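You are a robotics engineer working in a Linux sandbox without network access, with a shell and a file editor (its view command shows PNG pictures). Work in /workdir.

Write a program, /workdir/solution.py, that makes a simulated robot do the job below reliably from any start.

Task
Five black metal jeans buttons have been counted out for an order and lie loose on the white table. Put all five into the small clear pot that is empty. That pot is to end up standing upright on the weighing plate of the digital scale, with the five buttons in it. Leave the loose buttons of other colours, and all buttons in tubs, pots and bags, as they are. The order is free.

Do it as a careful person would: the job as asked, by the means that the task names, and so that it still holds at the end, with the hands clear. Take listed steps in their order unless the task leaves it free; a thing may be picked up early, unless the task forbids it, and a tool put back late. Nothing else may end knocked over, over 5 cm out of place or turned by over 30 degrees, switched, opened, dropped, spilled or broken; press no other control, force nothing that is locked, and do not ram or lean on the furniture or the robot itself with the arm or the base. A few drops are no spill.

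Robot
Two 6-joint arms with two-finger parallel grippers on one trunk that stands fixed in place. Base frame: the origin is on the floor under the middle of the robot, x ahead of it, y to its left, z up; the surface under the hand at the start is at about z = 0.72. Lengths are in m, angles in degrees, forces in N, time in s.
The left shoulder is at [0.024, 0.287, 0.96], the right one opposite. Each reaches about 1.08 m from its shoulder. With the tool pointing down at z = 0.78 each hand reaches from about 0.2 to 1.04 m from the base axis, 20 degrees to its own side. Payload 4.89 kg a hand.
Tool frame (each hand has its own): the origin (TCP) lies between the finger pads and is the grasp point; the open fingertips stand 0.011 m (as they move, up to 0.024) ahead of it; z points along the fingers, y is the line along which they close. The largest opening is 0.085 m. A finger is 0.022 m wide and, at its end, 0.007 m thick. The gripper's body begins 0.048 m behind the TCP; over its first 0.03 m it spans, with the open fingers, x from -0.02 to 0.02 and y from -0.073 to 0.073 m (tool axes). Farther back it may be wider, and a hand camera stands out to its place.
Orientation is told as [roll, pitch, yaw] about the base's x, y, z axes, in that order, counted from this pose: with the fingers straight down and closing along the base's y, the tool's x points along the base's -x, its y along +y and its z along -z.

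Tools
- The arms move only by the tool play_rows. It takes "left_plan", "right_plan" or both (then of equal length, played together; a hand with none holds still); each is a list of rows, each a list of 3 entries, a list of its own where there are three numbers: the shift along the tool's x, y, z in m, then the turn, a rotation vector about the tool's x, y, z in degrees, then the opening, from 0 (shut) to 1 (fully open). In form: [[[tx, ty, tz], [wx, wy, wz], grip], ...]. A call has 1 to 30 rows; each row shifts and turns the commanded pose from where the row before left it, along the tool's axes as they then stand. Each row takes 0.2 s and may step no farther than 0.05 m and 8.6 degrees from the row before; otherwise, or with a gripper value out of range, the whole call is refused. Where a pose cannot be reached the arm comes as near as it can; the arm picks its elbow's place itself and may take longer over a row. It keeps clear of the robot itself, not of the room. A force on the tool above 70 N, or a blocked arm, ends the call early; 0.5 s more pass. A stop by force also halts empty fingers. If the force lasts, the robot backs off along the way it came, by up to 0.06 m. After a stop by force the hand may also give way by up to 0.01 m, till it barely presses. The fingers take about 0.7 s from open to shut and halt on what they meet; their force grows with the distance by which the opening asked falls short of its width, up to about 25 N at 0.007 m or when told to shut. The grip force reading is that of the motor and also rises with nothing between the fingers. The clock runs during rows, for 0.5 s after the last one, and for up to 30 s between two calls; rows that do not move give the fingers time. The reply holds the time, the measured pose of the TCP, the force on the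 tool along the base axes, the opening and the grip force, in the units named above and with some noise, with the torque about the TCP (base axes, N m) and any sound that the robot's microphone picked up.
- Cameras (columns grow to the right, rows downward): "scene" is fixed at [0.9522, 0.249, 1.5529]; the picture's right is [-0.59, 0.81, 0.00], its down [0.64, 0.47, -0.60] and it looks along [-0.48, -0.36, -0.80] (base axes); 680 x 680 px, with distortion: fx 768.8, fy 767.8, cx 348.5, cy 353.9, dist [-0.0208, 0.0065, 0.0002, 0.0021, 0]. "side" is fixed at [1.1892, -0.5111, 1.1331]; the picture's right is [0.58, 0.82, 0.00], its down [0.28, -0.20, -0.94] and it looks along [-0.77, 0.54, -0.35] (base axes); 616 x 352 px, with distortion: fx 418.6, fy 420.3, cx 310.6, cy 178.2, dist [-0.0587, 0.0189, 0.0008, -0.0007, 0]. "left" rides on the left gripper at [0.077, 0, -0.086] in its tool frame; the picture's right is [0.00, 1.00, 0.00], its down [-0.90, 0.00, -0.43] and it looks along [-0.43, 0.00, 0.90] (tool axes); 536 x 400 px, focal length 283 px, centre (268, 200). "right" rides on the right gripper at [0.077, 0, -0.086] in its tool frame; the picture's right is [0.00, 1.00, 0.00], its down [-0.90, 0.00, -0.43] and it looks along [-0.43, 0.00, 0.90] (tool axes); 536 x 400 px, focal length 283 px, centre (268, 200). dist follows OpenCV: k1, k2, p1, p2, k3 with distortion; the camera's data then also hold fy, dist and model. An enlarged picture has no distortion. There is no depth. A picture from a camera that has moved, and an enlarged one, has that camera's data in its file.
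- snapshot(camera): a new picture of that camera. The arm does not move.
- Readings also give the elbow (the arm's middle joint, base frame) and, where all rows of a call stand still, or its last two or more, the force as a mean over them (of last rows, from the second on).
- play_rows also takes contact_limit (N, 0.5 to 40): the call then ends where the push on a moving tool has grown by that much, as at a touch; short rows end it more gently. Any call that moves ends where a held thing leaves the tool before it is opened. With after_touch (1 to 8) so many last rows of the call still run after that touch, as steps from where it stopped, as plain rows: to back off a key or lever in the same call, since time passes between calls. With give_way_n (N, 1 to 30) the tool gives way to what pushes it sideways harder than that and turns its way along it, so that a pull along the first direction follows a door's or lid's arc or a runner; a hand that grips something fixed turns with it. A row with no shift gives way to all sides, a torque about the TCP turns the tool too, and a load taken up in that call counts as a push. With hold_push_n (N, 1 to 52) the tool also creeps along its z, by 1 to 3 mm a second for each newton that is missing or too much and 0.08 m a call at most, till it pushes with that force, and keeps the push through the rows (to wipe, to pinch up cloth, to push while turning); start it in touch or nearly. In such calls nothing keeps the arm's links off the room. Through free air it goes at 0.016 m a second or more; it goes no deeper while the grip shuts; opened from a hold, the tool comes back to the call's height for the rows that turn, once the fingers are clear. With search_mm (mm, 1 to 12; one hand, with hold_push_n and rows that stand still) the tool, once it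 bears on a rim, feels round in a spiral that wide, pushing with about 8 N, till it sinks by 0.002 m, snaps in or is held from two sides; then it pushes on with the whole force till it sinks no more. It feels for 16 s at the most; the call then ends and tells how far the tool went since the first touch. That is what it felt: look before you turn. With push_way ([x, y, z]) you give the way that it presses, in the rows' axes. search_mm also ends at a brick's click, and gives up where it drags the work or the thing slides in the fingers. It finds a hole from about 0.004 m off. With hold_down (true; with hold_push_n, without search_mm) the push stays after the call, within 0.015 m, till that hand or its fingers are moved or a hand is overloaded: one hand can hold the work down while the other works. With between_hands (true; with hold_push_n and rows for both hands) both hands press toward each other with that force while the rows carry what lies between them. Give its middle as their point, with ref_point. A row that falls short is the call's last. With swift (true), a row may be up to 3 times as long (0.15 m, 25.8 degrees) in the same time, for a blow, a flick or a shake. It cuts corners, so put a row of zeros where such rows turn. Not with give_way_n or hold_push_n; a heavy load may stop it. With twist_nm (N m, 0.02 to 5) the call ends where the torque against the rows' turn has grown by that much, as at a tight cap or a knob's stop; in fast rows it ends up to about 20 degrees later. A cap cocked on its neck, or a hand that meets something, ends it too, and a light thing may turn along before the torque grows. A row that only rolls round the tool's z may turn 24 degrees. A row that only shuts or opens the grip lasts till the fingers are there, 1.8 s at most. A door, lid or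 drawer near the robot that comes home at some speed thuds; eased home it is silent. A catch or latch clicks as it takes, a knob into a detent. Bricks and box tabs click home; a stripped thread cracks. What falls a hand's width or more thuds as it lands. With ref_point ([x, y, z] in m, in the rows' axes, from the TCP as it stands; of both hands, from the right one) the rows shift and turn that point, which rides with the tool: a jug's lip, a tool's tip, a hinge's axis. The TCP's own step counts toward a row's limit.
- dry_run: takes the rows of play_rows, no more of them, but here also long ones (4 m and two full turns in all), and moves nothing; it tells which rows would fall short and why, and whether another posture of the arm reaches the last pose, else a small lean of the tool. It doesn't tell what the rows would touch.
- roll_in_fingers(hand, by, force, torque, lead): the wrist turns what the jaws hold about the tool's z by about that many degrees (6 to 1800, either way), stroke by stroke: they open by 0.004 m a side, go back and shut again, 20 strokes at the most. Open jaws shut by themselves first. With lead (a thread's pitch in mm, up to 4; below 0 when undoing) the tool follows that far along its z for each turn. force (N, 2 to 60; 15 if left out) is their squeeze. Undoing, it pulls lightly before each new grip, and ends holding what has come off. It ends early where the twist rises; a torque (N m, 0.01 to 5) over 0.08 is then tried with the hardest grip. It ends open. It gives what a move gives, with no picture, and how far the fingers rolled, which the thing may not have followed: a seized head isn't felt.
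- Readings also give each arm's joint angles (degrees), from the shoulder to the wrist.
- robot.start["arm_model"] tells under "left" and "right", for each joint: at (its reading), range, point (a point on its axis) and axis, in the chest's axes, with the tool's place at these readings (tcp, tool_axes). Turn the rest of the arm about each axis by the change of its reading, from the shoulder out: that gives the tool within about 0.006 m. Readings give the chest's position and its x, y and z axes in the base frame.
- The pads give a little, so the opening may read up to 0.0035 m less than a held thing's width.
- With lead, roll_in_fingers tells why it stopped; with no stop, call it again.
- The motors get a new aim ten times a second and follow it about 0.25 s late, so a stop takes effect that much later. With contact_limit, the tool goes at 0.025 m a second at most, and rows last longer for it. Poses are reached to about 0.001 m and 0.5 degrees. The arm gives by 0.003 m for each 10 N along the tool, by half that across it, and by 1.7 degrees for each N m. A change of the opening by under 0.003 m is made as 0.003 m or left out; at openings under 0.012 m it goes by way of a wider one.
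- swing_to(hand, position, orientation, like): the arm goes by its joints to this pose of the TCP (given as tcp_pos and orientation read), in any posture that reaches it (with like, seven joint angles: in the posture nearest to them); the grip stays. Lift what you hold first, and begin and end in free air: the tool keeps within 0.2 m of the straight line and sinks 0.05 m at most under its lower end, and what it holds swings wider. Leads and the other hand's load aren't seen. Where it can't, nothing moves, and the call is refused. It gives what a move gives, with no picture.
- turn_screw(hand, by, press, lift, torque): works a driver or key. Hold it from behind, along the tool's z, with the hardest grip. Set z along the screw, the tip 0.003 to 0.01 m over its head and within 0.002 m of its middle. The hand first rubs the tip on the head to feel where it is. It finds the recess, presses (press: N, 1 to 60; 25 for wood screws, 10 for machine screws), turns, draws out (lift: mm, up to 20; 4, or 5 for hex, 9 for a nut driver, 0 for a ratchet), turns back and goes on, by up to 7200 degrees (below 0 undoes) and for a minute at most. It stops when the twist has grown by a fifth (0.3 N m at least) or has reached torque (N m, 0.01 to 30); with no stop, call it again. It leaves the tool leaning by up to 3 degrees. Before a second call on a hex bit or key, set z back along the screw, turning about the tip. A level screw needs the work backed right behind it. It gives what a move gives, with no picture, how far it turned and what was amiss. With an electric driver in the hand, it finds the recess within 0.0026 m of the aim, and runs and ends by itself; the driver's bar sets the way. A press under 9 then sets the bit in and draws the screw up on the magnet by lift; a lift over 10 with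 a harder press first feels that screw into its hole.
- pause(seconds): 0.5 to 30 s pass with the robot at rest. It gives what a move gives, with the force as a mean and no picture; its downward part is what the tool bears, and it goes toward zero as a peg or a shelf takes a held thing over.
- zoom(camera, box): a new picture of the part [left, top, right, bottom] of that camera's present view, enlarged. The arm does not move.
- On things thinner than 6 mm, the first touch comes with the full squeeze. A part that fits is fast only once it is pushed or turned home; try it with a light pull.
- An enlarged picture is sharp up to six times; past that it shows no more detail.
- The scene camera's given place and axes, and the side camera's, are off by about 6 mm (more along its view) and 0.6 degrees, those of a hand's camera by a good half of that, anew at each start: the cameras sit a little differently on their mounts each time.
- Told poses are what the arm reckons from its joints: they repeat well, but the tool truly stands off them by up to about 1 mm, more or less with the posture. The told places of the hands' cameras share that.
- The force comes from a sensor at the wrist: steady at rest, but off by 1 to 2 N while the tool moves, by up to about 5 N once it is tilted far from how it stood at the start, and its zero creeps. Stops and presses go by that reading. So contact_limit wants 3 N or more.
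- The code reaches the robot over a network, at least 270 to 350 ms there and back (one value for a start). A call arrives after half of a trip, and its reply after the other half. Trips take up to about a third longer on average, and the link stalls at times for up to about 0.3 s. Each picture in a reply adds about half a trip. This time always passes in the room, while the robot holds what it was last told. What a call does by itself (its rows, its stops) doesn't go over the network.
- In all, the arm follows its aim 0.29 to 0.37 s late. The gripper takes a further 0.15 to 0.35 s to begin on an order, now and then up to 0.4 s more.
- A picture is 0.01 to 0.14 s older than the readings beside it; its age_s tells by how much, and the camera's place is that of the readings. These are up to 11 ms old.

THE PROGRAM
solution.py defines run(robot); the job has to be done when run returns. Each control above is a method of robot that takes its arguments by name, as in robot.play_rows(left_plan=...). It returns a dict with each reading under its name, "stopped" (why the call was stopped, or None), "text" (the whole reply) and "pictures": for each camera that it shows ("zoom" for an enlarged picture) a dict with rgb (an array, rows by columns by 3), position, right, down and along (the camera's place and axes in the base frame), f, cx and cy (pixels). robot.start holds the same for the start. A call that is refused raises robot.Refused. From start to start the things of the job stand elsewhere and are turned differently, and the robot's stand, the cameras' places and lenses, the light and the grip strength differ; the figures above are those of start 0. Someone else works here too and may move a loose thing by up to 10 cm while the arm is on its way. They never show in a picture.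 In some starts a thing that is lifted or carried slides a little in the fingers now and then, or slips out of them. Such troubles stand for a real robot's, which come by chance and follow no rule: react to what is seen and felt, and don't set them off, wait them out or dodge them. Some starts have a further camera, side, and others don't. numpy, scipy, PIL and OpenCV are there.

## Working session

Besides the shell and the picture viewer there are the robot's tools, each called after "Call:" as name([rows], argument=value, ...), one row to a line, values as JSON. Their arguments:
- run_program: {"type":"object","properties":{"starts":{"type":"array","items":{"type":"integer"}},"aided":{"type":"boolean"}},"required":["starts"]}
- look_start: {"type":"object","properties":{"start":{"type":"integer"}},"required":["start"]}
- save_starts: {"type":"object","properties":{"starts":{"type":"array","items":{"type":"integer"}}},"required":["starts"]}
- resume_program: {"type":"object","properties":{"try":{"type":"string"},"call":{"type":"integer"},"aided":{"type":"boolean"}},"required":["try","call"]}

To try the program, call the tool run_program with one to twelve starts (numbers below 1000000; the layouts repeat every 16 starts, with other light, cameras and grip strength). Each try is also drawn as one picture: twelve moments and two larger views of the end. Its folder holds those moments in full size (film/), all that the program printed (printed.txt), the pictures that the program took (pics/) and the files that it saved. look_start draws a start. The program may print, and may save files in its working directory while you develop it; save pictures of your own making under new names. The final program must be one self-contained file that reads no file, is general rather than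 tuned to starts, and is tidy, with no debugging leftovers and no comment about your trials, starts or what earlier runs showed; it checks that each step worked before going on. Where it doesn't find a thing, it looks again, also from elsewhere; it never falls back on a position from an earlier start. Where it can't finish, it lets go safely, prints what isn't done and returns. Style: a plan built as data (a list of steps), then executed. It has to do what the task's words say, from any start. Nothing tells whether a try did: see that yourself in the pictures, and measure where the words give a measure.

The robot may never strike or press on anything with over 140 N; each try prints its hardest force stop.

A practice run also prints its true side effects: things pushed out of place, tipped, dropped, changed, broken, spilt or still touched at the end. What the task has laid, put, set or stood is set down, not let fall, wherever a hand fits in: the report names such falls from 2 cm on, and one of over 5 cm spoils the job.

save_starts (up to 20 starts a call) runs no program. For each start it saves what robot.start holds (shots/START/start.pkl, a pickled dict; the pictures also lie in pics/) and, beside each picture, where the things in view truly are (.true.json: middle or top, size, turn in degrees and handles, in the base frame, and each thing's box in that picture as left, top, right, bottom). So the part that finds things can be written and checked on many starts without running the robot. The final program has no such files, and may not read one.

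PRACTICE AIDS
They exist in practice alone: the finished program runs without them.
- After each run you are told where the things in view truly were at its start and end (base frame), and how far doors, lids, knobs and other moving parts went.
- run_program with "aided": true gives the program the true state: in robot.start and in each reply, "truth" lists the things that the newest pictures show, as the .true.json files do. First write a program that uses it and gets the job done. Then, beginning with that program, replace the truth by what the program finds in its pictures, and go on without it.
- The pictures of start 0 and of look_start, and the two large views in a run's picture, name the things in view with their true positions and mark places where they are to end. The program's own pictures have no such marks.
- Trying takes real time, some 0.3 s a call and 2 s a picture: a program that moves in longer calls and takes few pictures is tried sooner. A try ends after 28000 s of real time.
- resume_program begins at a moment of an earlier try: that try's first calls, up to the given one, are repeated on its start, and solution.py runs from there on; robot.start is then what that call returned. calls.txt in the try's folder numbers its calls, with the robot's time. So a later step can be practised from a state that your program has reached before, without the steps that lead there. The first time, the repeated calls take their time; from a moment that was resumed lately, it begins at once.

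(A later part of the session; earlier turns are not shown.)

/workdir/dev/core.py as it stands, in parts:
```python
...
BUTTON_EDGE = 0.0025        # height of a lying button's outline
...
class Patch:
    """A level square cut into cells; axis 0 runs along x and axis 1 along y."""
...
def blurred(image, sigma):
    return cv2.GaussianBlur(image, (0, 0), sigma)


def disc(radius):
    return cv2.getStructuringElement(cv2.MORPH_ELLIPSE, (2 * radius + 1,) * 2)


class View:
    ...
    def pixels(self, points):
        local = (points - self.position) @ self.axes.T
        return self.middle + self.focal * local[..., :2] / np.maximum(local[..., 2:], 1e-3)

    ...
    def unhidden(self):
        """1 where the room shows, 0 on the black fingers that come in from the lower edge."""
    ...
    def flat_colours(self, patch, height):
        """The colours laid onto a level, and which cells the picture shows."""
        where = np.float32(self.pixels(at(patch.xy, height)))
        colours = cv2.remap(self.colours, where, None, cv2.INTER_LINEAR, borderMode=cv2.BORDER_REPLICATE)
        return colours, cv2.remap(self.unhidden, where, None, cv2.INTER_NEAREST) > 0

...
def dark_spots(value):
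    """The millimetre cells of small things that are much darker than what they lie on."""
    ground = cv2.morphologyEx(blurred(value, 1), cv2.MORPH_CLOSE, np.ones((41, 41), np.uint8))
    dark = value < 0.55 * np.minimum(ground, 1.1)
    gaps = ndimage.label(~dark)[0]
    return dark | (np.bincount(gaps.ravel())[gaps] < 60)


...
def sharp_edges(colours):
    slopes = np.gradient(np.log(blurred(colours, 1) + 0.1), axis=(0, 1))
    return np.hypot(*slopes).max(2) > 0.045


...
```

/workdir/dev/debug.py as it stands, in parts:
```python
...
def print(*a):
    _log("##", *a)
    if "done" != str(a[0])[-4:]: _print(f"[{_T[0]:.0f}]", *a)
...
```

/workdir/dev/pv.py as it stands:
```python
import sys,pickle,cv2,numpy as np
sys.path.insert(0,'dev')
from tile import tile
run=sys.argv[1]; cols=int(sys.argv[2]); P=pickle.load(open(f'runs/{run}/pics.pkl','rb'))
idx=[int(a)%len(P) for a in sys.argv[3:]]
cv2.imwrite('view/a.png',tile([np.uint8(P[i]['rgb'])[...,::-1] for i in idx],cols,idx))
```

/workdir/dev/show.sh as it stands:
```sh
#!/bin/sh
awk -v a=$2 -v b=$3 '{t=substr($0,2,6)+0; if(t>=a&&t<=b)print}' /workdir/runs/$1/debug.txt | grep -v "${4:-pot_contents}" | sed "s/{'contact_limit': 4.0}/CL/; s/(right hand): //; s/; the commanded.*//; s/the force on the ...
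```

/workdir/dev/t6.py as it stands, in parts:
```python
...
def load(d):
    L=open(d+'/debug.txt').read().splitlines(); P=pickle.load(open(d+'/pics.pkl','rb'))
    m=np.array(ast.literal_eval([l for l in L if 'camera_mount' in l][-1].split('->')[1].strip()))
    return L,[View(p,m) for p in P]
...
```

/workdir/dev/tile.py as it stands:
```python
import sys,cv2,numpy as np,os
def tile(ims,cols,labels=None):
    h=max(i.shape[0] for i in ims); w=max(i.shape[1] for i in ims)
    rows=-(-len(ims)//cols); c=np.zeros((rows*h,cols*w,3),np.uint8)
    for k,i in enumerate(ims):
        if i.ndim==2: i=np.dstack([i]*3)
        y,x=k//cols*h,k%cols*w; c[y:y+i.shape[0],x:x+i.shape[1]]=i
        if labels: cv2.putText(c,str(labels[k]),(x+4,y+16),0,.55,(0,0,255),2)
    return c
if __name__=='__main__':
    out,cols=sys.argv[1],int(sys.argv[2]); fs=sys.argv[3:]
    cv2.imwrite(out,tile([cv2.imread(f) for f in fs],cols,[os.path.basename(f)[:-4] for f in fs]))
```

Call:
run_program(starts=[18,20,23,25,28,31,37,42], aided=true)

```text
start 18: the program ran to its end; ended at 392 s after 216 calls; force stops 0; side effects: none; picture: runs/017_start18/film.png
truly, at the start (base frame, m): 17 mm jeans button middle [0.552, -0.064, 0.724], turned 61.0 degrees; weighing pot middle [0.64, -0.11, 0.742], turned 102.0 degrees; 17 mm jeans button middle [0.574, 0.061, 0.724], turned 85.0 degrees; 17 mm jeans button middle [0.572, -0.013, 0.724], turned -150.0 degrees; 17 mm jeans button middle [0.505, -0.069, 0.724], turned 15.0 degrees; 17 mm jeans button middle [0.63, -0.029, 0.724], turned -116.0 degrees; digital scale pan top [0.847, 0.001, 0.738], turned 86.0 degrees; 17 mm bronze jeans button middle [0.736, -0.412, 0.739], turned -36.0 degrees; 14 mm shank button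 middle [0.727, -0.451, 0.743], turned -45.0 degrees; 14 mm shank button middle [0.735, -0.425, 0.738], turned -57.0 degrees; 14 mm shank button middle [0.725, -0.387, 0.73], turned -76.0 degrees; 14 mm shank button middle [0.74, -0.399, 0.735], turned 100.0 degrees; 14 mm shank button middle [0.748, -0.42, 0.741], turned -63.0 degrees; 20 mm copper jeans button middle [0.742, -0.387, 0.733], turned -21.0 degrees; 14 mm shank button middle [0.749, -0.404, 0.737], turned 152.0 degrees; 17 mm jeans button middle [0.741, -0.437, 0.742], turned 170.0 degrees
truly, at the end (base frame, m): 17 mm jeans button middle [0.819, 0.019, 0.745], turned 50.0 degrees; weighing pot middle [0.848, 0.003, 0.76], turned 87.0 degrees; 17 mm jeans button middle [0.819, 0.029, 0.749], turned -59.0 degrees; 17 mm jeans button middle [0.852, -0.007, 0.745], turned 178.0 degrees; 17 mm jeans button middle [0.835, -0.005, 0.745], turned -2.0 degrees; 17 mm jeans button middle [0.818, -0.004, 0.745], turned -61.0 degrees; digital scale pan top [0.847, 0.001, 0.738], turned 86.0 degrees; folded cloth middle [0.587, -0.338, 0.722], its own corners [[0.712, -0.456, 0.721], [0.712, -0.213, 0.721], [0.646, -0.212, 0.722], [0.636, -0.464, 0.721]], 61% lying open; big tub lid middle [0.538, 0.24, 0.725], turned 90.0 degrees; packing slip middle [0.67, 0.345, 0.72], its own corners [[0.707, 0.293, 0.72], [0.707, 0.397, 0.72], [0.633, 0.397, 0.72], [0.633, 0.293, 0.72]], 100% lying open; 14 mm shank button middle [0.727, -0.451, 0.743], turned -45.0 degrees; 17 mm jeans button middle [0.729, -0.441, 0.737], turned 156.0 degrees; marker cap middle [0.665, 0.26, 0.73], turned 80.0 degrees; 17 mm bronze jeans button middle [0.736, -0.412, 0.739], turned -36.0 degrees; 14 mm shank button middle [0.735, -0.425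, 0.738], turned -57.0 degrees; 14 mm shank button middle [0.725, -0.387, 0.73], turned -76.0 degrees
truly, parts that move: digital scale tare button slides from 0 (shut) to 2 (open) mm: -0 at the start, -0 to -0 on the way, -0 at the end
[126] INJECT button P(0.5733 -0.0802 0.0537 12.1 0.0 0.0)
[146] INJECT button P(0.6393 -0.0576 0.0532 12.2 0.0 -0.1)
[179] INJECT button P(0.6459 -0.0606 0.0533 -36.5 0.0 0.0)
[304] INJECT pot P(0.6732 0.0098 0.0668 93.1 0.4 -7.9)
[333] INJECT pot P(0.7056 0.0088 0.0671 92.4 0.4 -8.0)
[392] The job is done.

start 20: the program ran to its end; ended at 380 s after 206 calls; force stops 0; side effects: none; picture: runs/017_start20/film.png
truly, at the start (base frame, m): 17 mm jeans button middle [0.523, -0.026, 0.724], turned 34.0 degrees; weighing pot middle [0.604, -0.138, 0.742], turned 19.0 degrees; 17 mm jeans button middle [0.64, -0.003, 0.724], turned -169.0 degrees; 17 mm jeans button middle [0.557, 0.015, 0.724], turned 64.0 degrees; 17 mm jeans button middle [0.484, -0.097, 0.724], turned -12.0 degrees; 17 mm jeans button middle [0.687, -0.04, 0.724], turned 31.0 degrees; digital scale pan top [0.847, 0.001, 0.738], turned 86.0 degrees; folded cloth middle [0.587, -0.338, 0.722], its own corners [[0.712, -0.456, 0.721], [0.712, -0.213, 0.721], [0.646, -0.212, 0.722], [0.636, -0.464, 0.721]], 61% lying open; 17 mm bronze jeans button middle [0.736, -0.412, 0.739], turned -36.0 degrees; 14 mm shank button middle [0.725, -0.387, 0.73], turned -76.0 degrees; 17 mm jeans button middle [0.73, -0.37, 0.73], turned 29.0 degrees; 14 mm shank button middle [0.74, -0.399, 0.735], turned 100.0 degrees; 20 mm copper jeans button middle [0.742, -0.387, 0.733], turned -21.0 degrees; 17 mm jeans button middle [0.741, -0.437, 0.742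], turned 170.0 degrees; 14 mm shank button middle [0.734, -0.386, 0.728], turned 173.0 degrees; 14 mm shank button middle [0.748, -0.42, 0.741], turned -63.0 degrees
truly, at the end (base frame, m): 17 mm jeans button middle [0.869, -0.013, 0.746], turned -135.0 degrees; weighing pot middle [0.847, 0.003, 0.76], turned -4.0 degrees; 17 mm jeans button middle [0.829, -0.007, 0.745], turned 178.0 degrees; 17 mm jeans button middle [0.83, 0.015, 0.745], turned 56.0 degrees; 17 mm jeans button middle [0.876, 0.012, 0.745], turned -37.0 degrees; 17 mm jeans button middle [0.849, -0.006, 0.746], turned -130.0 degrees; digital scale pan top [0.847, 0.001, 0.738], turned 86.0 degrees; folded cloth middle [0.587, -0.338, 0.722], its own corners [[0.712, -0.456, 0.721], [0.712, -0.213, 0.721], [0.646, -0.212, 0.722], [0.636, -0.464, 0.721]], 61% lying open; big tub lid middle [0.538, 0.24, 0.725], turned 90.0 degrees; packing slip middle [0.67, 0.345, 0.72], its own corners [[0.707, 0.293, 0.72], [0.707, 0.397, 0.72], [0.633, 0.397, 0.72], [0.633, 0.293, 0.72]], 100% lying open; marker cap middle [0.665, 0.26, 0.73], turned 80.0 degrees; 17 mm jeans button middle [0.729, -0.441, 0.737], turned 156.0 degrees; 17 mm bronze jeans button middle [0.736, -0.412, 0.739], turned -36.0 degrees; 14 mm shank button middle [0.735, -0.425, 0.738], turned -57.0 degrees; 14 mm shank button middle [0.725, -0.387, 0.73], turned -76.0 degrees; 17 mm jeans button middle [0.731, -0.463, 0.737], turned -53.0 degrees
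truly, parts that move: digital scale tare button slides from 0 (shut) to 2 (open) mm: -0 at the start, -0 to -0 on the way, -0 at the end
[41] INJECT button P(0.5390 -0.1282 0.0533 19.5 -0.0 -0.0)
[63] INJECT button P(0.6431 -0.0896 0.0532 36.6 0.1 0.0)
[83] INJECT button P(0.5577 -0.0966 0.0532 19.5 0.0 -0.0)
[302] INJECT pot P(0.7396 -0.0031 0.0670 91.6 0.2 -7.9)
[332] INJECT pot P(0.7330 -0.0035 0.0671 92.0 0.2 -7.9)
[380] The job is done.

start 23: the program ran to its end; ended at 385 s after 207 calls; force stops 0; side effects: none; picture: runs/017_start23/film.png
truly, at the start (base frame, m): 17 mm jeans button middle [0.514, 0.076, 0.724], turned -138.0 degrees; weighing pot middle [0.653, -0.088, 0.742], turned -87.0 degrees; 17 mm jeans button middle [0.531, 0.119, 0.724], turned 63.0 degrees; 17 mm jeans button middle [0.564, -0.131, 0.724], turned 5.0 degrees; 17 mm jeans button middle [0.742, -0.086, 0.724], turned 28.0 degrees; 17 mm jeans button middle [0.621, 0.075, 0.724], turned -112.0 degrees; digital scale pan top [0.897, 0.052, 0.738], turned 86.0 degrees; marker cap middle [0.715, 0.31, 0.73], turned 80.0 degrees; big tub lid middle [0.588, 0.29, 0.725], turned 90.0 degrees; marker pen middle [0.764, 0.303, 0.729], turned 80.0 degrees; packing slip middle [0.72, 0.395, 0.72], its own corners [[0.757, 0.343, 0.72], [0.757, 0.447, 0.72], [0.683, 0.447, 0.72], [0.683, 0.343, 0.72]], 100% lying open; small parcel middle [0.74, 0.17, 0.737], turned 94.0 degrees; 20 mm bronze jeans button middle [0.837, 0.236, 0.727], turned -98.0 degrees; sorting pot middle [0.855, 0.225, 0.742], turned 84.0 degrees; 20 mm bronze jeans button middle [0.837, 0.215, 0.727], turned -150.0 degrees; 20 mm bronze jeans button middle [0.855, 0.225, 0.727], turned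 104.0 degrees
truly, at the end (base frame, m): 17 mm jeans button middle [0.879, 0.043, 0.745], turned -146.0 degrees; weighing pot middle [0.897, 0.052, 0.76], turned -94.0 degrees; 17 mm jeans button middle [0.882, 0.065, 0.745], turned 57.0 degrees; 17 mm jeans button middle [0.924, 0.039, 0.746], turned 121.0 degrees; 17 mm jeans button middle [0.9, 0.042, 0.746], turned 140.0 degrees; 17 mm jeans button middle [0.928, 0.062, 0.746], turned 43.0 degrees; digital scale pan top [0.897, 0.052, 0.738], turned 86.0 degrees; big tub lid middle [0.588, 0.29, 0.725], turned 90.0 degrees; pot lid middle [0.355, 0.27, 0.725], turned 90.0 degrees; folded cloth middle [0.638, -0.288, 0.722], its own corners [[0.762, -0.406, 0.721], [0.762, -0.163, 0.721], [0.696, -0.162, 0.722], [0.687, -0.414, 0.721]], 61% lying open; packing slip middle [0.72, 0.395, 0.72], its own corners [[0.757, 0.343, 0.72], [0.757, 0.447, 0.72], [0.683, 0.447, 0.72], [0.683, 0.343, 0.72]], 100% lying open; marker cap middle [0.715, 0.31, 0.73], turned 80.0 degrees; folded cloth middle [0.638, -0.61, 0.721], its own corners [[0.54, -0.791, 0.721], [0.55, -0.438, 0.721], [0.555, -0.444, 0.722], [0.545, -0.787, 0.722]], 54% lying open; 14 mm shank button middle [0.777, -0.401, 0.743], turned -45.0 degrees; 17 mm jeans button middle [0.779, -0.391, 0.737], turned 156.0 degrees; 17 mm jeans button middle [0.782, -0.412, 0.737], turned -53.0 degrees
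truly, parts that move: digital scale tare button slides from 0 (shut) to 2 (open) mm: -0 at the start, -0 to -0 on the way, -0 at the end
[40] INJECT button P(0.6966 -0.0915 0.0534 3.3 -0.0 0.0)
[62] INJECT button P(0.6030 -0.1133 0.0530 -31.7 -0.1 -0.0)
[84] INJECT button P(0.6288 -0.0365 0.0533 3.3 -0.0 -0.0)
[296] INJECT pot P(0.7745 0.0313 0.0670 87.9 -0.3 -8.0)
[332] INJECT pot P(0.8013 0.0386 0.0670 87.4 -0.4 -8.0)
[385] The job is done.

start 25: the program ran to its end; ended at 410 s after 220 calls; force stops 0; side effects: none; picture: runs/017_start25/film.png
truly, at the start (base frame, m): 17 mm jeans button middle [0.757, 0.022, 0.724], turned -123.0 degrees; weighing pot middle [0.637, -0.123, 0.742], turned 172.0 degrees; 17 mm jeans button middle [0.596, 0.029, 0.724], turned 12.0 degrees; 17 mm jeans button middle [0.718, -0.106, 0.724], turned -173.0 degrees; 17 mm jeans button middle [0.602, 0.106, 0.724], turned 92.0 degrees; 17 mm jeans button middle [0.715, 0.032, 0.724], turned 41.0 degrees; digital scale pan top [0.897, 0.001, 0.738], turned 86.0 degrees; big tub lid middle [0.588, 0.24, 0.725], turned 90.0 degrees; marker cap middle [0.715, 0.26, 0.73], turned 80.0 degrees; folded cloth middle [0.637, -0.338, 0.722], its own corners [[0.762, -0.456, 0.721], [0.762, -0.213, 0.721], [0.696, -0.212, 0.722], [0.686, -0.464, 0.721]], 61% lying open; packing slip middle [0.72, 0.345, 0.72], its own corners [[0.757, 0.293, 0.72], [0.757, 0.397, 0.72], [0.683, 0.397, 0.72], [0.683, 0.293, 0.72]], 100% lying open; small parcel middle [0.74, 0.12, 0.737], turned 94.0 degrees; pot lid middle [0.355, 0.22, 0.725], turned 90.0 degrees; marker pen middle [0.764, 0.253, 0.729], turned 80.0 degrees; 14 mm shank button middle [0.786, -0.356, 0.727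], turned -129.0 degrees; 17 mm jeans button middle [0.78, -0.37, 0.73], turned 29.0 degrees
truly, at the end (base frame, m): 17 mm jeans button middle [0.884, -0.011, 0.745], turned -133.0 degrees; weighing pot middle [0.898, 0.003, 0.76], turned 176.0 degrees; 17 mm jeans button middle [0.886, 0.012, 0.745], turned -4.0 degrees; 17 mm jeans button middle [0.882, 0.001, 0.746], turned 65.0 degrees; 17 mm jeans button middle [0.87, 0.016, 0.745], turned 177.0 degrees; 17 mm jeans button middle [0.868, -0.007, 0.745], turned 120.0 degrees; digital scale pan top [0.897, 0.001, 0.738], turned 86.0 degrees; folded cloth middle [0.637, -0.338, 0.722], its own corners [[0.762, -0.456, 0.721], [0.762, -0.213, 0.721], [0.696, -0.212, 0.722], [0.686, -0.464, 0.721]], 61% lying open; big tub lid middle [0.588, 0.24, 0.725], turned 90.0 degrees; pot lid middle [0.355, 0.22, 0.725], turned 90.0 degrees; packing slip middle [0.72, 0.345, 0.72], its own corners [[0.757, 0.293, 0.72], [0.757, 0.397, 0.72], [0.683, 0.397, 0.72], [0.683, 0.293, 0.72]], 100% lying open; marker cap middle [0.715, 0.26, 0.73], turned 80.0 degrees; 14 mm shank button middle [0.777, -0.451, 0.743], turned -45.0 degrees; 17 mm jeans button middle [0.779, -0.441, 0.737], turned 156.0 degrees; 14 mm shank button middle [0.775, -0.387, 0.73], turned -76.0 degrees; 17 mm bronze jeans button middle [0.786, -0.412, 0.739], turned -36.0 degrees
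truly, parts that move: digital scale tare button slides from 0 (shut) to 2 (open) mm: -0 at the start, -0 to -0 on the way, -0 at the end
[42] INJECT button P(0.6943 -0.1116 0.0535 -7.5 -0.0 -0.1)
[62] INJECT button P(0.6061 -0.0647 0.0538 -7.5 0.0 0.1)
[113] INJECT button P(0.7261 -0.0064 0.0535 55.2 -0.0 0.1)
[307] INJECT pot P(0.7441 -0.0275 0.0670 85.1 -0.8 -8.0)
[348] INJECT pot P(0.7579 -0.0237 0.0667 88.7 0.5 -16.8)
[410] The job is done.

start 28: the program ran to its end; ended at 417 s after 229 calls; force stops 0; side effects: none; picture: runs/017_start28/film.png
truly, at the start (base frame, m): 17 mm jeans button middle [0.523, -0.106, 0.724], turned 164.0 degrees; weighing pot middle [0.723, -0.099, 0.742], turned -168.0 degrees; 17 mm jeans button middle [0.676, 0.1, 0.724], turned 30.0 degrees; 17 mm jeans button middle [0.617, 0.04, 0.724], turned -46.0 degrees; 17 mm jeans button middle [0.528, 0.067, 0.724], turned 99.0 degrees; 17 mm jeans button middle [0.642, -0.085, 0.724], turned -118.0 degrees; digital scale pan top [0.897, 0.002, 0.738], turned 86.0 degrees; marker cap middle [0.715, 0.26, 0.73], turned 80.0 degrees; big tub lid middle [0.588, 0.24, 0.725], turned 90.0 degrees; packing slip middle [0.72, 0.345, 0.72], its own corners [[0.757, 0.293, 0.72], [0.757, 0.397, 0.72], [0.683, 0.397, 0.72], [0.683, 0.293, 0.72]], 100% lying open; marker pen middle [0.764, 0.253, 0.729], turned 80.0 degrees; folded cloth middle [0.638, -0.338, 0.722], its own corners [[0.762, -0.456, 0.721], [0.762, -0.213, 0.721], [0.696, -0.212, 0.722], [0.687, -0.464, 0.721]], 61% lying open; small parcel middle [0.74, 0.12, 0.737], turned 94.0 degrees; 20 mm bronze jeans button middle [0.837, 0.186, 0.727], turned -98.0 degrees; sorting pot middle [0.855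, 0.175, 0.742], turned 84.0 degrees; 20 mm bronze jeans button middle [0.837, 0.165, 0.727], turned -150.0 degrees
truly, at the end (base frame, m): 17 mm jeans button middle [0.901, 0.016, 0.746], turned -32.0 degrees; weighing pot middle [0.898, 0.002, 0.76], turned 176.0 degrees; 17 mm jeans button middle [0.87, 0.017, 0.745], turned -59.0 degrees; 17 mm jeans button middle [0.886, 0.015, 0.745], turned -61.0 degrees; 17 mm jeans button middle [0.885, -0.006, 0.745], turned 56.0 degrees; 17 mm jeans button middle [0.868, -0.005, 0.745], turned -126.0 degrees; digital scale pan top [0.897, 0.002, 0.738], turned 86.0 degrees; folded cloth middle [0.638, -0.338, 0.722], its own corners [[0.762, -0.456, 0.721], [0.762, -0.213, 0.721], [0.696, -0.212, 0.722], [0.687, -0.464, 0.721]], 61% lying open; big tub lid middle [0.588, 0.24, 0.725], turned 90.0 degrees; pot lid middle [0.355, 0.22, 0.725], turned 90.0 degrees; packing slip middle [0.72, 0.345, 0.72], its own corners [[0.757, 0.293, 0.72], [0.757, 0.397, 0.72], [0.683, 0.397, 0.72], [0.683, 0.293, 0.72]], 100% lying open; marker cap middle [0.715, 0.26, 0.73], turned 80.0 degrees; 14 mm shank button middle [0.777, -0.451, 0.743], turned -45.0 degrees; 17 mm jeans button middle [0.779, -0.441, 0.737], turned 156.0 degrees; 17 mm bronze jeans button middle [0.787, -0.411, 0.739], turned -36.0 degrees; 14 mm shank button middle [0.775, -0.387, 0.73], turned -75.0 degrees
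truly, parts that move: digital scale tare button slides from 0 (shut) to 2 (open) mm: -0 at the start, -0 to -0 on the way, -0 at the end
[67] INJECT button P(0.6760 -0.0535 0.0531 12.1 0.0 0.0)
[87] INJECT button P(0.6708 -0.0944 0.0529 12.1 -0.0 0.0)
[93] pick up button 2: the button is not where it was seen
[112] INJECT button P(0.6595 -0.0545 0.0532 12.1 0.0 -0.0)
[142] put button 2 into the pot: what the hand held has slipped out
[316] INJECT pot P(0.7473 -0.0320 0.0670 91.3 0.2 -8.0)
[357] INJECT pot P(0.7476 -0.0291 0.0668 92.5 1.8 -18.8)
[417] The job is done.

start 31: the program ran to its end; ended at 413 s after 227 calls; force stops 0; side effects: none; picture: runs/017_start31/film.png
truly, at the start (base frame, m): 17 mm jeans button middle [0.596, 0.104, 0.724], turned 90.0 degrees; weighing pot middle [0.666, -0.125, 0.742], turned -39.0 degrees; 17 mm jeans button middle [0.719, 0.026, 0.724], turned 41.0 degrees; 17 mm jeans button middle [0.549, -0.132, 0.724], turned 171.0 degrees; 17 mm jeans button middle [0.542, -0.082, 0.724], turned -10.0 degrees; 17 mm jeans button middle [0.579, 0.019, 0.724], turned -178.0 degrees; digital scale pan top [0.847, 0.002, 0.738], turned 86.0 degrees; folded cloth middle [0.588, -0.338, 0.722], its own corners [[0.712, -0.456, 0.721], [0.712, -0.213, 0.721], [0.646, -0.212, 0.722], [0.637, -0.464, 0.721]], 61% lying open; 17 mm bronze jeans button middle [0.737, -0.411, 0.739], turned -36.0 degrees; 17 mm jeans button middle [0.73, -0.369, 0.73], turned 29.0 degrees; 20 mm copper jeans button middle [0.742, -0.387, 0.733], turned -21.0 degrees; 14 mm shank button middle [0.736, -0.356, 0.727], turned -129.0 degrees; big button tub middle [0.786, -0.38, 0.764], turned 89.0 degrees; 14 mm shank button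 middle [0.749, -0.419, 0.741], turned -63.0 degrees; 17 mm jeans button middle [0.757, -0.395, 0.737], turned -38.0 degrees; 17 mm jeans button middle [0.767, -0.403, 0.741], turned 157.0 degrees
truly, at the end (base frame, m): 17 mm jeans button middle [0.826, 0.014, 0.745], turned -5.0 degrees; weighing pot middle [0.848, 0.001, 0.76], turned -94.0 degrees; 17 mm jeans button middle [0.876, -0.01, 0.745], turned -3.0 degrees; 17 mm jeans button middle [0.818, -0.004, 0.745], turned 117.0 degrees; 17 mm jeans button middle [0.836, -0.002, 0.746], turned 118.0 degrees; 17 mm jeans button middle [0.877, 0.012, 0.745], turned 57.0 degrees; digital scale pan top [0.847, 0.002, 0.738], turned 86.0 degrees; folded cloth middle [0.588, -0.338, 0.722], its own corners [[0.712, -0.456, 0.721], [0.712, -0.213, 0.721], [0.646, -0.212, 0.722], [0.637, -0.464, 0.721]], 61% lying open; big tub lid middle [0.538, 0.24, 0.725], turned 90.0 degrees; packing slip middle [0.67, 0.345, 0.72], its own corners [[0.707, 0.293, 0.72], [0.707, 0.397, 0.72], [0.633, 0.397, 0.72], [0.633, 0.293, 0.72]], 100% lying open; marker cap middle [0.665, 0.26, 0.73], turned 80.0 degrees; 17 mm jeans button middle [0.729, -0.441, 0.737], turned 156.0 degrees; 17 mm bronze jeans button middle [0.737, -0.411, 0.739], turned -36.0 degrees; 17 mm jeans button middle [0.732, -0.462, 0.737], turned -53.0 degrees; 17 mm jeans button middle [0.741, -0.437, 0.742], turned 170.0 degrees; 14 mm shank button middle [0.737, -0.454, 0.736], turned -80.0 degrees
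truly, parts that move: digital scale tare button slides from 0 (shut) to 2 (open) mm: -0 at the start, -0 to -0 on the way, -0 at the end
[68] INJECT button P(0.6076 -0.1148 0.0534 51.0 -0.0 -0.0)
[88] INJECT button P(0.6973 -0.0207 0.0533 8.7 -0.1 -0.2)
[107] put button 2 into the pot: what the hand held has slipped out
[197] INJECT button P(0.6334 -0.0551 0.0536 51.1 -0.0 0.0)
[327] INJECT pot P(0.7024 -0.0144 0.0670 109.5 2.4 -6.8)
[366] INJECT pot P(0.7212 -0.0075 0.0668 104.0 0.5 -16.3)
[412] The job is done.

start 37: the program ran to its end; ended at 337 s after 188 calls; force stops 0; side effects: none; picture: runs/017_start37/film.png
truly, at the start (base frame, m): 17 mm jeans button middle [0.656, -0.154, 0.724], turned 142.0 degrees; weighing pot middle [0.495, -0.186, 0.742], turned -90.0 degrees; 17 mm jeans button middle [0.472, 0.007, 0.724], turned 66.0 degrees; 17 mm jeans button middle [0.607, -0.048, 0.724], turned -18.0 degrees; 17 mm jeans button middle [0.416, -0.164, 0.724], turned 64.0 degrees; 17 mm jeans button middle [0.538, 0.029, 0.724], turned 177.0 degrees; digital scale pan top [0.797, -0.049, 0.738], turned 86.0 degrees; small parcel middle [0.64, 0.07, 0.737], turned 94.0 degrees; marker cap middle [0.615, 0.21, 0.73], turned 80.0 degrees; marker pen middle [0.664, 0.203, 0.729], turned 80.0 degrees; sorting pot middle [0.755, 0.125, 0.742], turned 84.0 degrees; 20 mm bronze jeans button middle [0.737, 0.136, 0.727], turned -98.0 degrees; 20 mm bronze jeans button middle [0.737, 0.114, 0.727], turned -150.0 degrees; big tub lid middle [0.488, 0.19, 0.725], turned 90.0 degrees; 20 mm bronze jeans button middle [0.755, 0.125, 0.727], turned 104.0 degrees; folded cloth middle [0.537, -0.388, 0.722], its own corners [[0.662,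 -0.506, 0.721], [0.662, -0.263, 0.721], [0.596, -0.262, 0.722], [0.586, -0.514, 0.721]], 61% lying open
truly, at the end (base frame, m): 17 mm jeans button middle [0.781, -0.056, 0.745], turned 137.0 degrees; weighing pot middle [0.798, -0.047, 0.76], turned -94.0 degrees; 17 mm jeans button middle [0.826, -0.06, 0.745], turned 56.0 degrees; 17 mm jeans button middle [0.799, -0.021, 0.745], turned -5.0 degrees; 17 mm jeans button middle [0.828, -0.037, 0.745], turned 57.0 degrees; 17 mm jeans button middle [0.781, -0.034, 0.745], turned 175.0 degrees; digital scale pan top [0.797, -0.049, 0.738], turned 86.0 degrees; folded cloth middle [0.537, -0.388, 0.722], its own corners [[0.662, -0.506, 0.721], [0.662, -0.263, 0.721], [0.596, -0.262, 0.722], [0.586, -0.514, 0.721]], 61% lying open; 14 mm shank button middle [0.677, -0.501, 0.743], turned -45.0 degrees; 14 mm shank button middle [0.675, -0.437, 0.73], turned -76.0 degrees; 17 mm bronze jeans button middle [0.686, -0.462, 0.739], turned -36.0 degrees; 14 mm shank button middle [0.685, -0.475, 0.738], turned -57.0 degrees; 17 mm jeans button middle [0.679, -0.491, 0.737], turned 156.0 degrees; 17 mm jeans button middle [0.68, -0.42, 0.73], turned 29.0 degrees; packing slip middle [0.62, 0.295, 0.72], its own corners [[0.657, 0.243, 0.72], [0.657, 0.347, 0.72], [0.583, 0.347, 0.72], [0.583, 0.243, 0.72]], 100% lying open; 14 mm shank button middle [0.69, -0.449, 0.735], turned 100.0 degrees
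truly, parts that move: digital scale tare button slides from 0 (shut) to 2 (open) mm: -0 at the start, -0 to -0 on the way, -0 at the end
[39] INJECT button P(0.4476 -0.1815 0.0534 -0.1 0.1 0.1)
[86] INJECT button P(0.4889 -0.1605 0.0532 0.2 0.0 0.0)
[104] INJECT button P(0.4732 -0.0769 0.0534 0.2 -0.1 0.1)
[262] INJECT pot P(0.6851 -0.0744 0.0669 87.3 -0.4 -8.0)
[292] INJECT pot P(0.6990 -0.0697 0.0669 86.8 -0.5 -7.9)
[337] The job is done.

start 42: the program ran to its end; ended at 402 s after 224 calls; force stops 0; side effects: none; picture: runs/017_start42/film.png
truly, at the start (base frame, m): 17 mm jeans button middle [0.679, -0.023, 0.724], turned -3.0 degrees; weighing pot middle [0.576, -0.134, 0.742], turned 69.0 degrees; 17 mm jeans button middle [0.632, -0.031, 0.724], turned 176.0 degrees; 17 mm jeans button middle [0.484, -0.053, 0.724], turned -70.0 degrees; 17 mm jeans button middle [0.515, 0.106, 0.724], turned -114.0 degrees; 17 mm jeans button middle [0.523, 0.009, 0.724], turned 139.0 degrees; digital scale pan top [0.847, 0.002, 0.738], turned 86.0 degrees; folded cloth middle [0.588, -0.338, 0.722], its own corners [[0.712, -0.456, 0.721], [0.712, -0.213, 0.721], [0.646, -0.212, 0.722], [0.637, -0.464, 0.721]], 61% lying open; 17 mm jeans button middle [0.73, -0.369, 0.73], turned 29.0 degrees; 14 mm shank button middle [0.736, -0.356, 0.727], turned -129.0 degrees; 20 mm copper jeans button middle [0.742, -0.387, 0.733], turned -21.0 degrees; 14 mm shank button middle [0.738, -0.373, 0.726], turned 162.0 degrees; big button tub middle [0.786, -0.38, 0.764], turned 89.0 degrees; 14 mm shank button middle [0.745, -0.364, 0.726], turned -31.0 degrees; 17 mm jeans button middle [0.757, -0.395, 0.737], turned -38.0 degrees; 14 mm shank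 button middle [0.749, -0.419, 0.741], turned -63.0 degrees
truly, at the end (base frame, m): 17 mm jeans button middle [0.826, 0.016, 0.745], turned 157.0 degrees; weighing pot middle [0.847, 0.002, 0.76], turned -4.0 degrees; 17 mm jeans button middle [0.836, 0.01, 0.745], turned 134.0 degrees; 17 mm jeans button middle [0.819, 0.003, 0.745], turned -119.0 degrees; 17 mm jeans button middle [0.819, 0.026, 0.745], turned 60.0 degrees; 17 mm jeans button middle [0.833, 0.036, 0.746], turned -42.0 degrees; digital scale pan top [0.847, 0.002, 0.738], turned 86.0 degrees; folded cloth middle [0.588, -0.338, 0.722], its own corners [[0.712, -0.456, 0.721], [0.712, -0.213, 0.721], [0.646, -0.212, 0.722], [0.637, -0.464, 0.721]], 61% lying open; big tub lid middle [0.538, 0.24, 0.725], turned 90.0 degrees; packing slip middle [0.67, 0.345, 0.72], its own corners [[0.707, 0.293, 0.72], [0.707, 0.397, 0.72], [0.633, 0.397, 0.72], [0.633, 0.293, 0.72]], 100% lying open; marker cap middle [0.665, 0.26, 0.73], turned 80.0 degrees; 17 mm bronze jeans button middle [0.737, -0.411, 0.739], turned -36.0 degrees; 14 mm shank button middle [0.727, -0.428, 0.729], turned 37.0 degrees; 17 mm jeans button middle [0.732, -0.462, 0.737], turned -53.0 degrees; 17 mm jeans button middle [0.741, -0.437, 0.742], turned 170.0 degrees; 14 mm shank button middle [0.74, -0.399, 0.735], turned 100.0 degrees
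truly, parts that move: digital scale tare button slides from 0 (shut) to 2 (open) mm: -0 at the start, -0 to -0 on the way, -0 at the end
[40] INJECT button P(0.6084 -0.0858 0.0533 68.9 -0.1 -0.0)
[88] INJECT button P(0.6073 -0.0977 0.0533 56.5 -0.0 -0.1)
[106] INJECT button P(0.5498 -0.1148 0.0534 68.9 0.0 -0.0)
[126] put button 2 into the pot: what the hand held has slipped out
[315] INJECT pot P(0.6659 -0.0038 0.0670 115.2 2.6 -6.0)
[345] INJECT pot P(0.7158 -0.0034 0.0669 104.5 2.0 -7.3)
[402] The job is done.
```

```bash
cd /workdir && cp dev/core.py solution.py; dev/show.sh 017_start28 86 96 | cut -c1-200;  dev/show.sh 017_start28 134 143 | grep "play\|##" | cut -c1-200; dev/show.sh 017_start31 100 108 | grep "play\|##" | cut -c1-200; dev/show.sh 017_start42 119 127 | grep "play\|##" | cut -c1-200; echo; cat runs/017_*/debug.txt | grep -B1 "## pick up button .: done" | grep -o "w 0.[0-9]*/0.0033/[0-9]*" | sort | uniq -c | awk '{printf "%s:%s ",$3,$1}'; python dev/pv.py 017_start28 3 10 11 12 13 14 15
```

```text
[  86.6]   play r 1  to P(0.6708 -0.0945 0.0531 12.1 -0.1 0.0) got P(0.6706 -0.0948 0.0533 11.7 -0.1 -0.1) w 0.0139/0.0140/0 F [-0.6, 0.2, -0.1] 
[  86.6] INJECT button P(0.6708 -0.0944 0.0529 12.1 -0.0 0.0)
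[  88.2]   play r 1  to P(0.6707 -0.0946 0.0532 11.9 -0.1 -0.0) got P(0.6706 -0.0948 0.0533 11.7 -0.1 -0.1) w 0.0041/0.0033/0 F [-0.6, -0.2, 0.1] 
[  88.2] ## put button 2 into the pot: done
[  90.3]   play r 6  to P(0.7358 0.1133 0.1200 12.0) got P(0.7345 0.1134 0.1197 12.2 -0.2 -0.0) w 0.0241/0.0240/0 F [0.0, -0.1, -0.1] 
[  90.3] picture 13
[  90.3] buttons_in [ V13 ]  -> [[0.6768, 0.1007]]
[  90.3] best_grip [ V13 [0.6768, 0.1007]]  -> [52.0993 -0.0050]
[  92.8]   play r 5  to P(0.6737 0.0967 0.0570 52.1) got P(0.6731 0.0967 0.0576 52.2 0.2 -0.1) w 0.0241/0.0240/0 F [-0.4, -0.1, -0.1] 
[  92.8] picture 14
[  92.8] search_outline [[V14] POT  0.0000 1]  -> [[-0.0318 P(0.6100 0.1577 0.0000 86.8)]]
[  92.8] buttons_in [ V14 ]  -> []
[  92.8] hover_over_button [ [0.6762, 0.1006]]  RAISED Setback('the button is not where it was seen')
[  92.8] ## pick up button 2: the button is not where it was seen
[  95.4]   play r 5  to P(0.5878 0.0800 0.1200 12.0) got P(0.5882 0.0795 0.1204 12.1 0.1 -0.3) w 0.0241/0.0240/0 F [0.1, -0.4, -0.3] 
[  95.4] picture 15
[  95.4] buttons_in [ V15 ]  -> [[0.5283, 0.0675] [0.6759, -0.0533]]
[  95.4] best_grip [ V15 [0.5283, 0.0675]]  -> [12.0593 0]
[ 134.8]   play r 1  to P(0.6767 0.1006 0.0044 87.1) got P(0.6778 0.1012 0.0042 87.2 0.1 0.1) w 0.0241/0.0240/0 F [-0.5, -0.1, -0.9] 
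[ 136.5]   play r 1  to P(0.6771 0.1009 0.0043 87.1) got P(0.6777 0.1013 0.0047 87.3 0.1 0.1) w 0.0084/0.0078/0 F [0.0, -0.1, -0.1] 
[ 138.4]   play r 1  to P(0.6773 0.1011 0.0045 87.2 0.1 0.1) got P(0.6778 0.1013 0.0047 87.3 0.1 0.1) w 0.0055/0.0033/37 F [-0.4, 0.1, 1.8] 
[ 140.0]   play r 3  to P(0.6775 0.1012 0.0535 87.2 0.1 0.1) got P(0.6772 0.1006 0.0534 87.3 0.1 0.1) w 0.0055/0.0033/37 F [0.1, 0.0, -0.3] 
[ 140.0] ## pick up button 2: done
[ 142.5]   play r 10  to P(0.6998 -0.0920 0.0535 12.1) got P(0.6940 -0.0499 0.0532 28.8 0.3 -0.2) w 0.0041/0.0033/0 F [-0.3, 0.3, 0.1] stopped in row 8 the held thing left the tool
[ 142.5] ## put button 2 into the pot: what the hand held has slipped out
[ 100.1]   play r 1  to P(0.5789 0.0195 0.0040 51.0) got P(0.5787 0.0200 0.0042 50.8 -0.1 -0.1) w 0.0240/0.0240/0 F [0.6, -0.3, 0.1] 
[ 101.7]   play r 1  to P(0.5789 0.0197 0.0041 50.9 -0.0 -0.0) got P(0.5789 0.0201 0.0044 50.8 0.0 -0.1) w 0.0080/0.0078/0 F [0.7, -0.5, -0.1] 
[ 103.9]   play r 1  to P(0.5789 0.0199 0.0042 50.9 -0.0 -0.1) got P(0.5793 0.0192 0.0044 50.8 -0.1 -0.1) w 0.0056/0.0033/25 F [0.0, -0.7, -0.1] 
[ 105.5]   play r 3  to P(0.5790 0.0196 0.0536 50.8 -0.0 -0.1) got P(0.5792 0.0194 0.0532 50.8 0.0 -0.1) w 0.0056/0.0033/25 F [-0.1, -0.6, -0.4] 
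[ 105.5] ## pick up button 2: done
[ 107.2]   play r 6  to P(0.6445 -0.1338 0.0536 51.0) got P(0.6177 -0.0705 0.0534 50.8 0.1 -0.1) w 0.0040/0.0033/0 F [0.1, 0.2, 0.0] stopped in row 4 the held thing left the tool
[ 107.2] ## put button 2 into the pot: what the hand held has slipped out
[ 120.0]   play r 1  to P(0.5143 0.1060 0.0042 88.7 -0.1 0.0) got P(0.5145 0.1061 0.0043 88.6 -0.2 0.0) w 0.0079/0.0078/0 F [0.3, -1.0, 0.4] 
[ 122.1]   play r 1  to P(0.5144 0.1061 0.0042 88.6 -0.1 0.0) got P(0.5146 0.1062 0.0045 88.5 -0.2 0.0) w 0.0065/0.0033/42 F [0.3, -0.9, -0.1] 
[ 123.7]   play r 3  to P(0.5145 0.1061 0.0534 88.6 -0.2 0.0) got P(0.5139 0.1061 0.0538 88.5 -0.1 0.0) w 0.0065/0.0033/42 F [-0.1, -0.5, -0.5] 
[ 123.7] ## pick up button 2: done
[ 125.8]   play r 9  to P(0.5575 -0.1500 0.0534 68.9) got P(0.5466 -0.0792 0.0529 74.4 0.2 -0.3) w 0.0029/0.0033/0 F [-0.1, 0.0, -0.4] stopped in row 7 the held thing left the tool
[ 125.8] ## put button 2 into the pot: what the hand held has slipped out
[ 127.0]   play r 1  to P(0.5466 -0.0792 0.0730 74.4 0.1 -0.1) got P(0.5464 -0.0797 0.0729 74.4 0.0 -0.3) w 0.0023/0.0033/0 F [0.2, 0.2, -0.6] 

0.0039/0.0033/9:1 0.0043/0.0033/28:1 0.0043/0.0033/6:1 0.0045/0.0033/14:1 0.0045/0.0033/9:1 0.0055/0.0033/29:2 0.0055/0.0033/37:3 0.0056/0.0033/11:1 0.0056/0.0033/19:3 0.0056/0.0033/25:8 0.0056/0.0033/26:2 0.0056/0.0033/42:1 0.0056/0.0033/43:1 0.0056/0.0033/6:1 0.0056/0.0033/7:1 0.0057/0.0033/20:2 0.0059/0.0033/12:1 0.0059/0.0033/13:1 0.0059/0.0033/14:2 0.0059/0.0033/20:2 0.0059/0.0033/42:2 0.0059/0.0033/43:2 0.0059/0.0033/6:1 0.0059/0.0033/7:1 0.0060/0.0033/25:1 0.0060/0.0033/29:2 0.0061/0.0033/37:2 0.0065/0.0033/10:1 0.0065/0.0033/20:3 0.0065/0.0033/21:1 0.0065/0.0033/26:1 0.0065/0.0033/42:2 0.0067/0.0033/13:1 0.0067/0.0033/29:1 0.0067/0.0033/35:1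 0.0067/0.0033/36:1 0.0067/0.0033/37:1 0.0165/0.0033/32:1 0.0167/0.0033/33:1 0.0169/0.0033/18:1 0.0169/0.0033/19:1 0.0172/0.0033/21:1 
```

View /workdir/view/a.png

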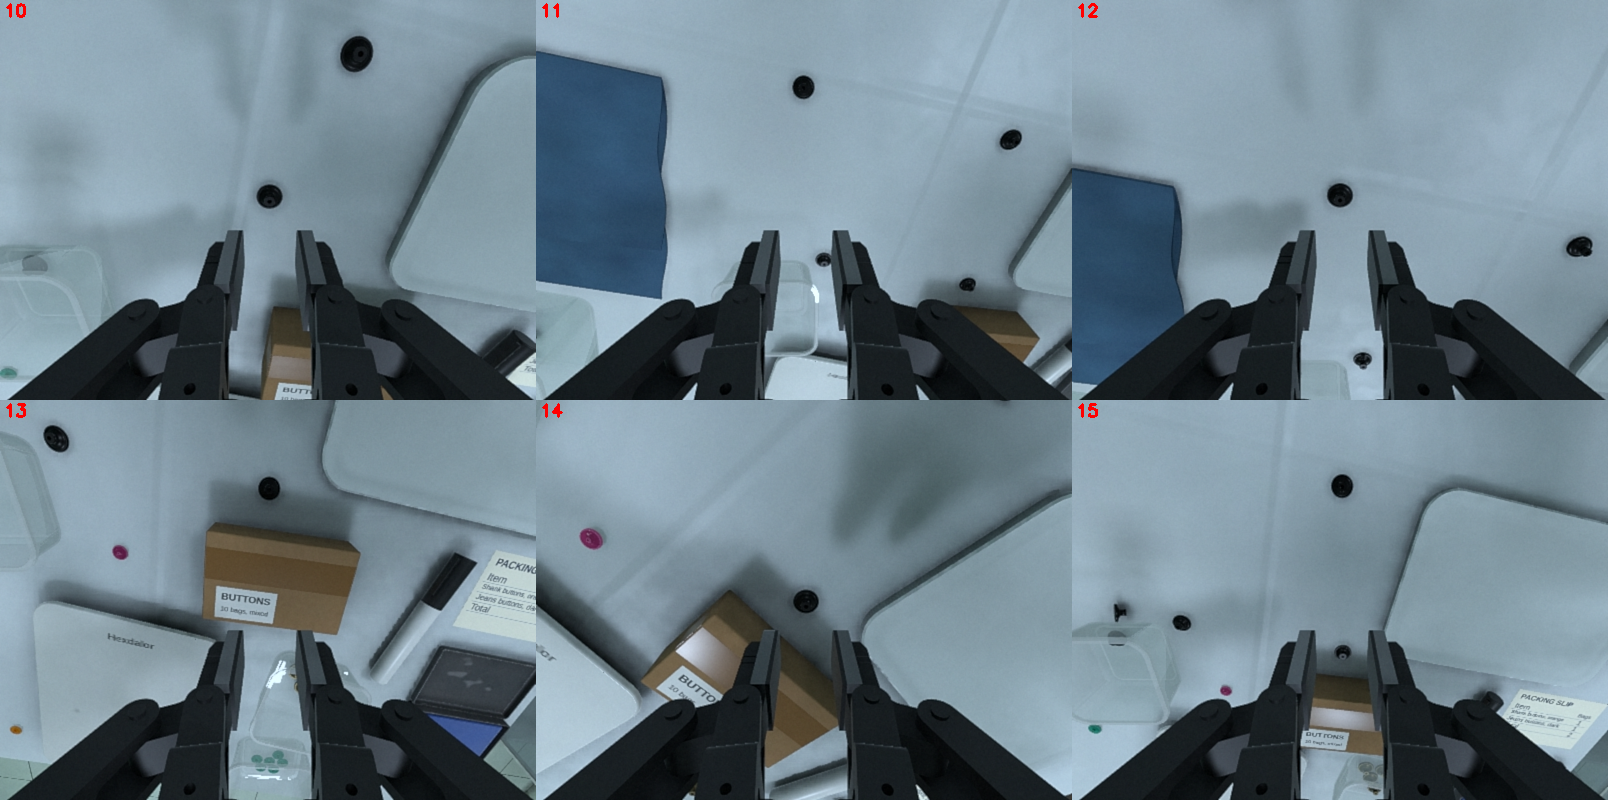

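```bash
cd /workdir && cat > dev/t13.py <<'E'
import sys; sys.path.insert(0,'dev')
from t6 import *
L,V=load('runs/017_start28'); rows=[]
for i in (13,14,0,1,2):
    patch=Patch(np.array([.6768,.1007]),0.065); c,seen=V[i].flat_colours(patch,BUTTON_EDGE); v=c.max(2)
    ground = cv2.morphologyEx(blurred(v, 1), cv2.MORPH_CLOSE, np.ones((41, 41), np.uint8))
    g2 = cv2.morphologyEx(blurred(v, 1), cv2.MORPH_CLOSE, disc(13))
    G=lambda a:np.dstack([np.float32(a)]*3)
    rows.append(np.vstack([c[...,::-1],G(ground),G(dark_spots(v)),G(v<0.6*np.minimum(g2,1.1)),G(sharp_edges(c))]))
    print(i,v[65,45:86:3].round(2),ground[65,65])
cv2.imwrite('view/a.png',cv2.resize(np.uint8(np.clip(np.hstack(rows)*220,0,255)),None,fx=1.5,fy=1.5))
E
python dev/t13.py
```

```text
13 [0.73 0.71 0.68 0.63 0.22 0.04 0.05 0.02 0.07 0.03 0.49 0.56 0.59 0.6 ] 0.6543736
14 [0.7  0.7  0.68 0.59 0.35 0.05 0.05 0.12 0.1  0.1  0.53 0.57 0.62 0.6 ] 0.6070432
0 [0.7  0.69 0.65 0.64 0.4  0.01 0.11 0.17 0.15 0.18 0.6  0.6  0.61 0.63] 0.6413114
1 [0.67 0.64 0.61 0.6  0.38 0.02 0.06 0.08 0.06 0.19 0.56 0.57 0.57 0.57] 0.6533947
2 [0.7  0.68 0.66 0.67 0.35 0.05 0.08 0.11 0.1  0.21 0.59 0.58 0.59 0.6 ] 0.6008883
```

View /workdir/view/a.png

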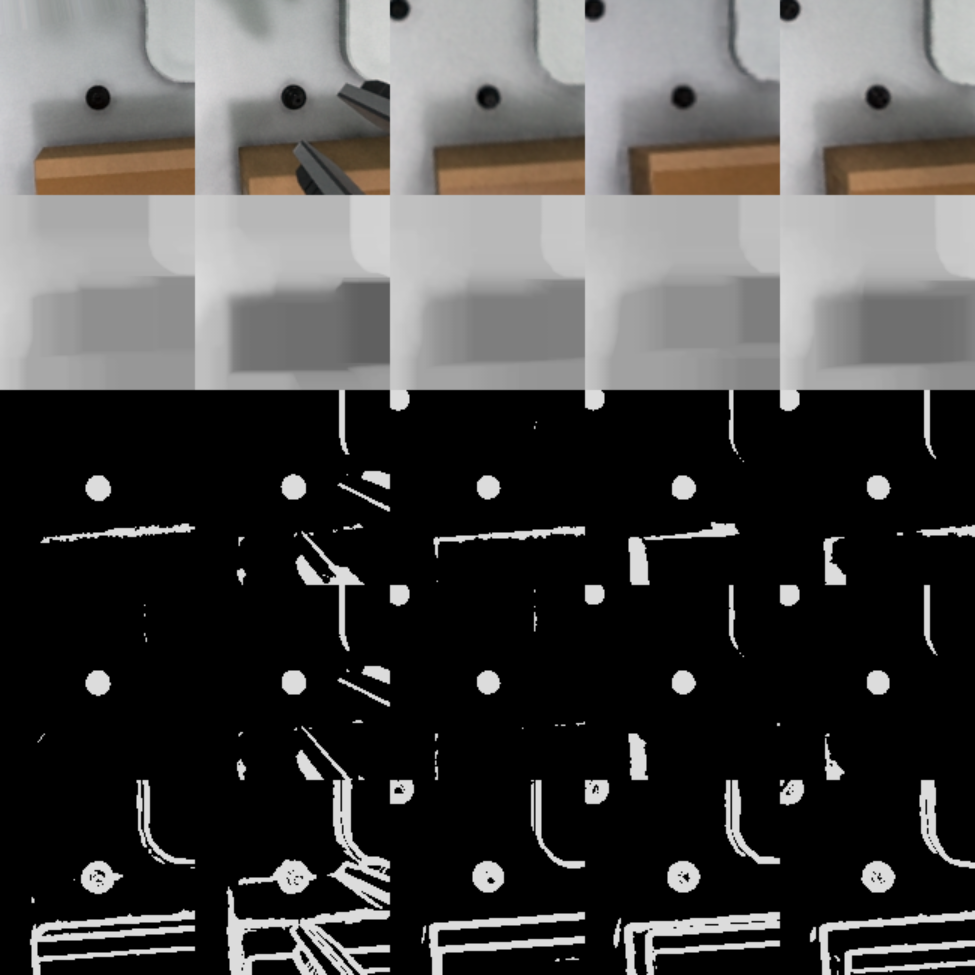

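```bash
cd /workdir && cat > dev/t14.py <<'E'
import sys; sys.path.insert(0,'dev')
from t6 import *
L,V=load('runs/017_start28'); v=V[14]; p=Patch(np.array([.6768,.1007]),0.01); print('seen share',v.flat_colours(p,BUTTON_EDGE)[1].mean())
for d in sorted(glob.glob('runs/015_*')+glob.glob('runs/017_*')+glob.glob('runs/008_*')):
    L,V=load(d); tops=[]
    for v in V:
        if abs(v.position[2]-0.167)<0.012 or abs(v.position[2]-0.23)<0.012:
            m=v.unhidden[:,215:320]==0
            tops.append(np.argmax(m.any(1))+4)
    print(d[5:],np.percentile(tops,[10,50,90]),'%.1f'%v.pixels(v.given_position+np.array([0,0.0121,0.128])@v.given_axes)[1])
E
python dev/t14.py
```

```text
seen share 0.8125
008_start2 [218.5 225.  225. ] 217.1
008_start3 [227.4 230.  231. ] 222.2
008_start4 [227.2 237.5 238. ] 228.4
008_start5 [227. 232. 232.] 224.8
008_start6 [214.8 228.  228. ] 220.1
008_start7 [215.1 228.  228. ] 221.4
008_start8 [233.6 241.  241. ] 231.5
008_start9 [225.2 236.  236. ] 228.5
015_start10 [223.1 235.  235. ] 227.7
015_start11 [226. 229. 229.] 222.6
015_start12 [223.1 230.  230. ] 223.2
015_start13 [220.  230.5 233. ] 225.8
015_start14 [231.5 236.  238. ] 228.7
015_start15 [217.4 231.  232. ] 224.1
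015_start17 [227. 231. 231.] 223.1
015_start19 [227.3 231.  233. ] 224.8
017_start18 [218.2 230.  230. ] 222.1
017_start20 [214.5 221.  221. ] 210.5
017_start23 [220. 227. 227.] 220.4
017_start25 [212. 233. 233.] 226.4
017_start28 [219. 231. 231.] 223.0
017_start31 [212. 224. 225.] 218.8
017_start37 [220. 226. 227.] 218.6
017_start42 [219. 229. 229.] 222.0
```

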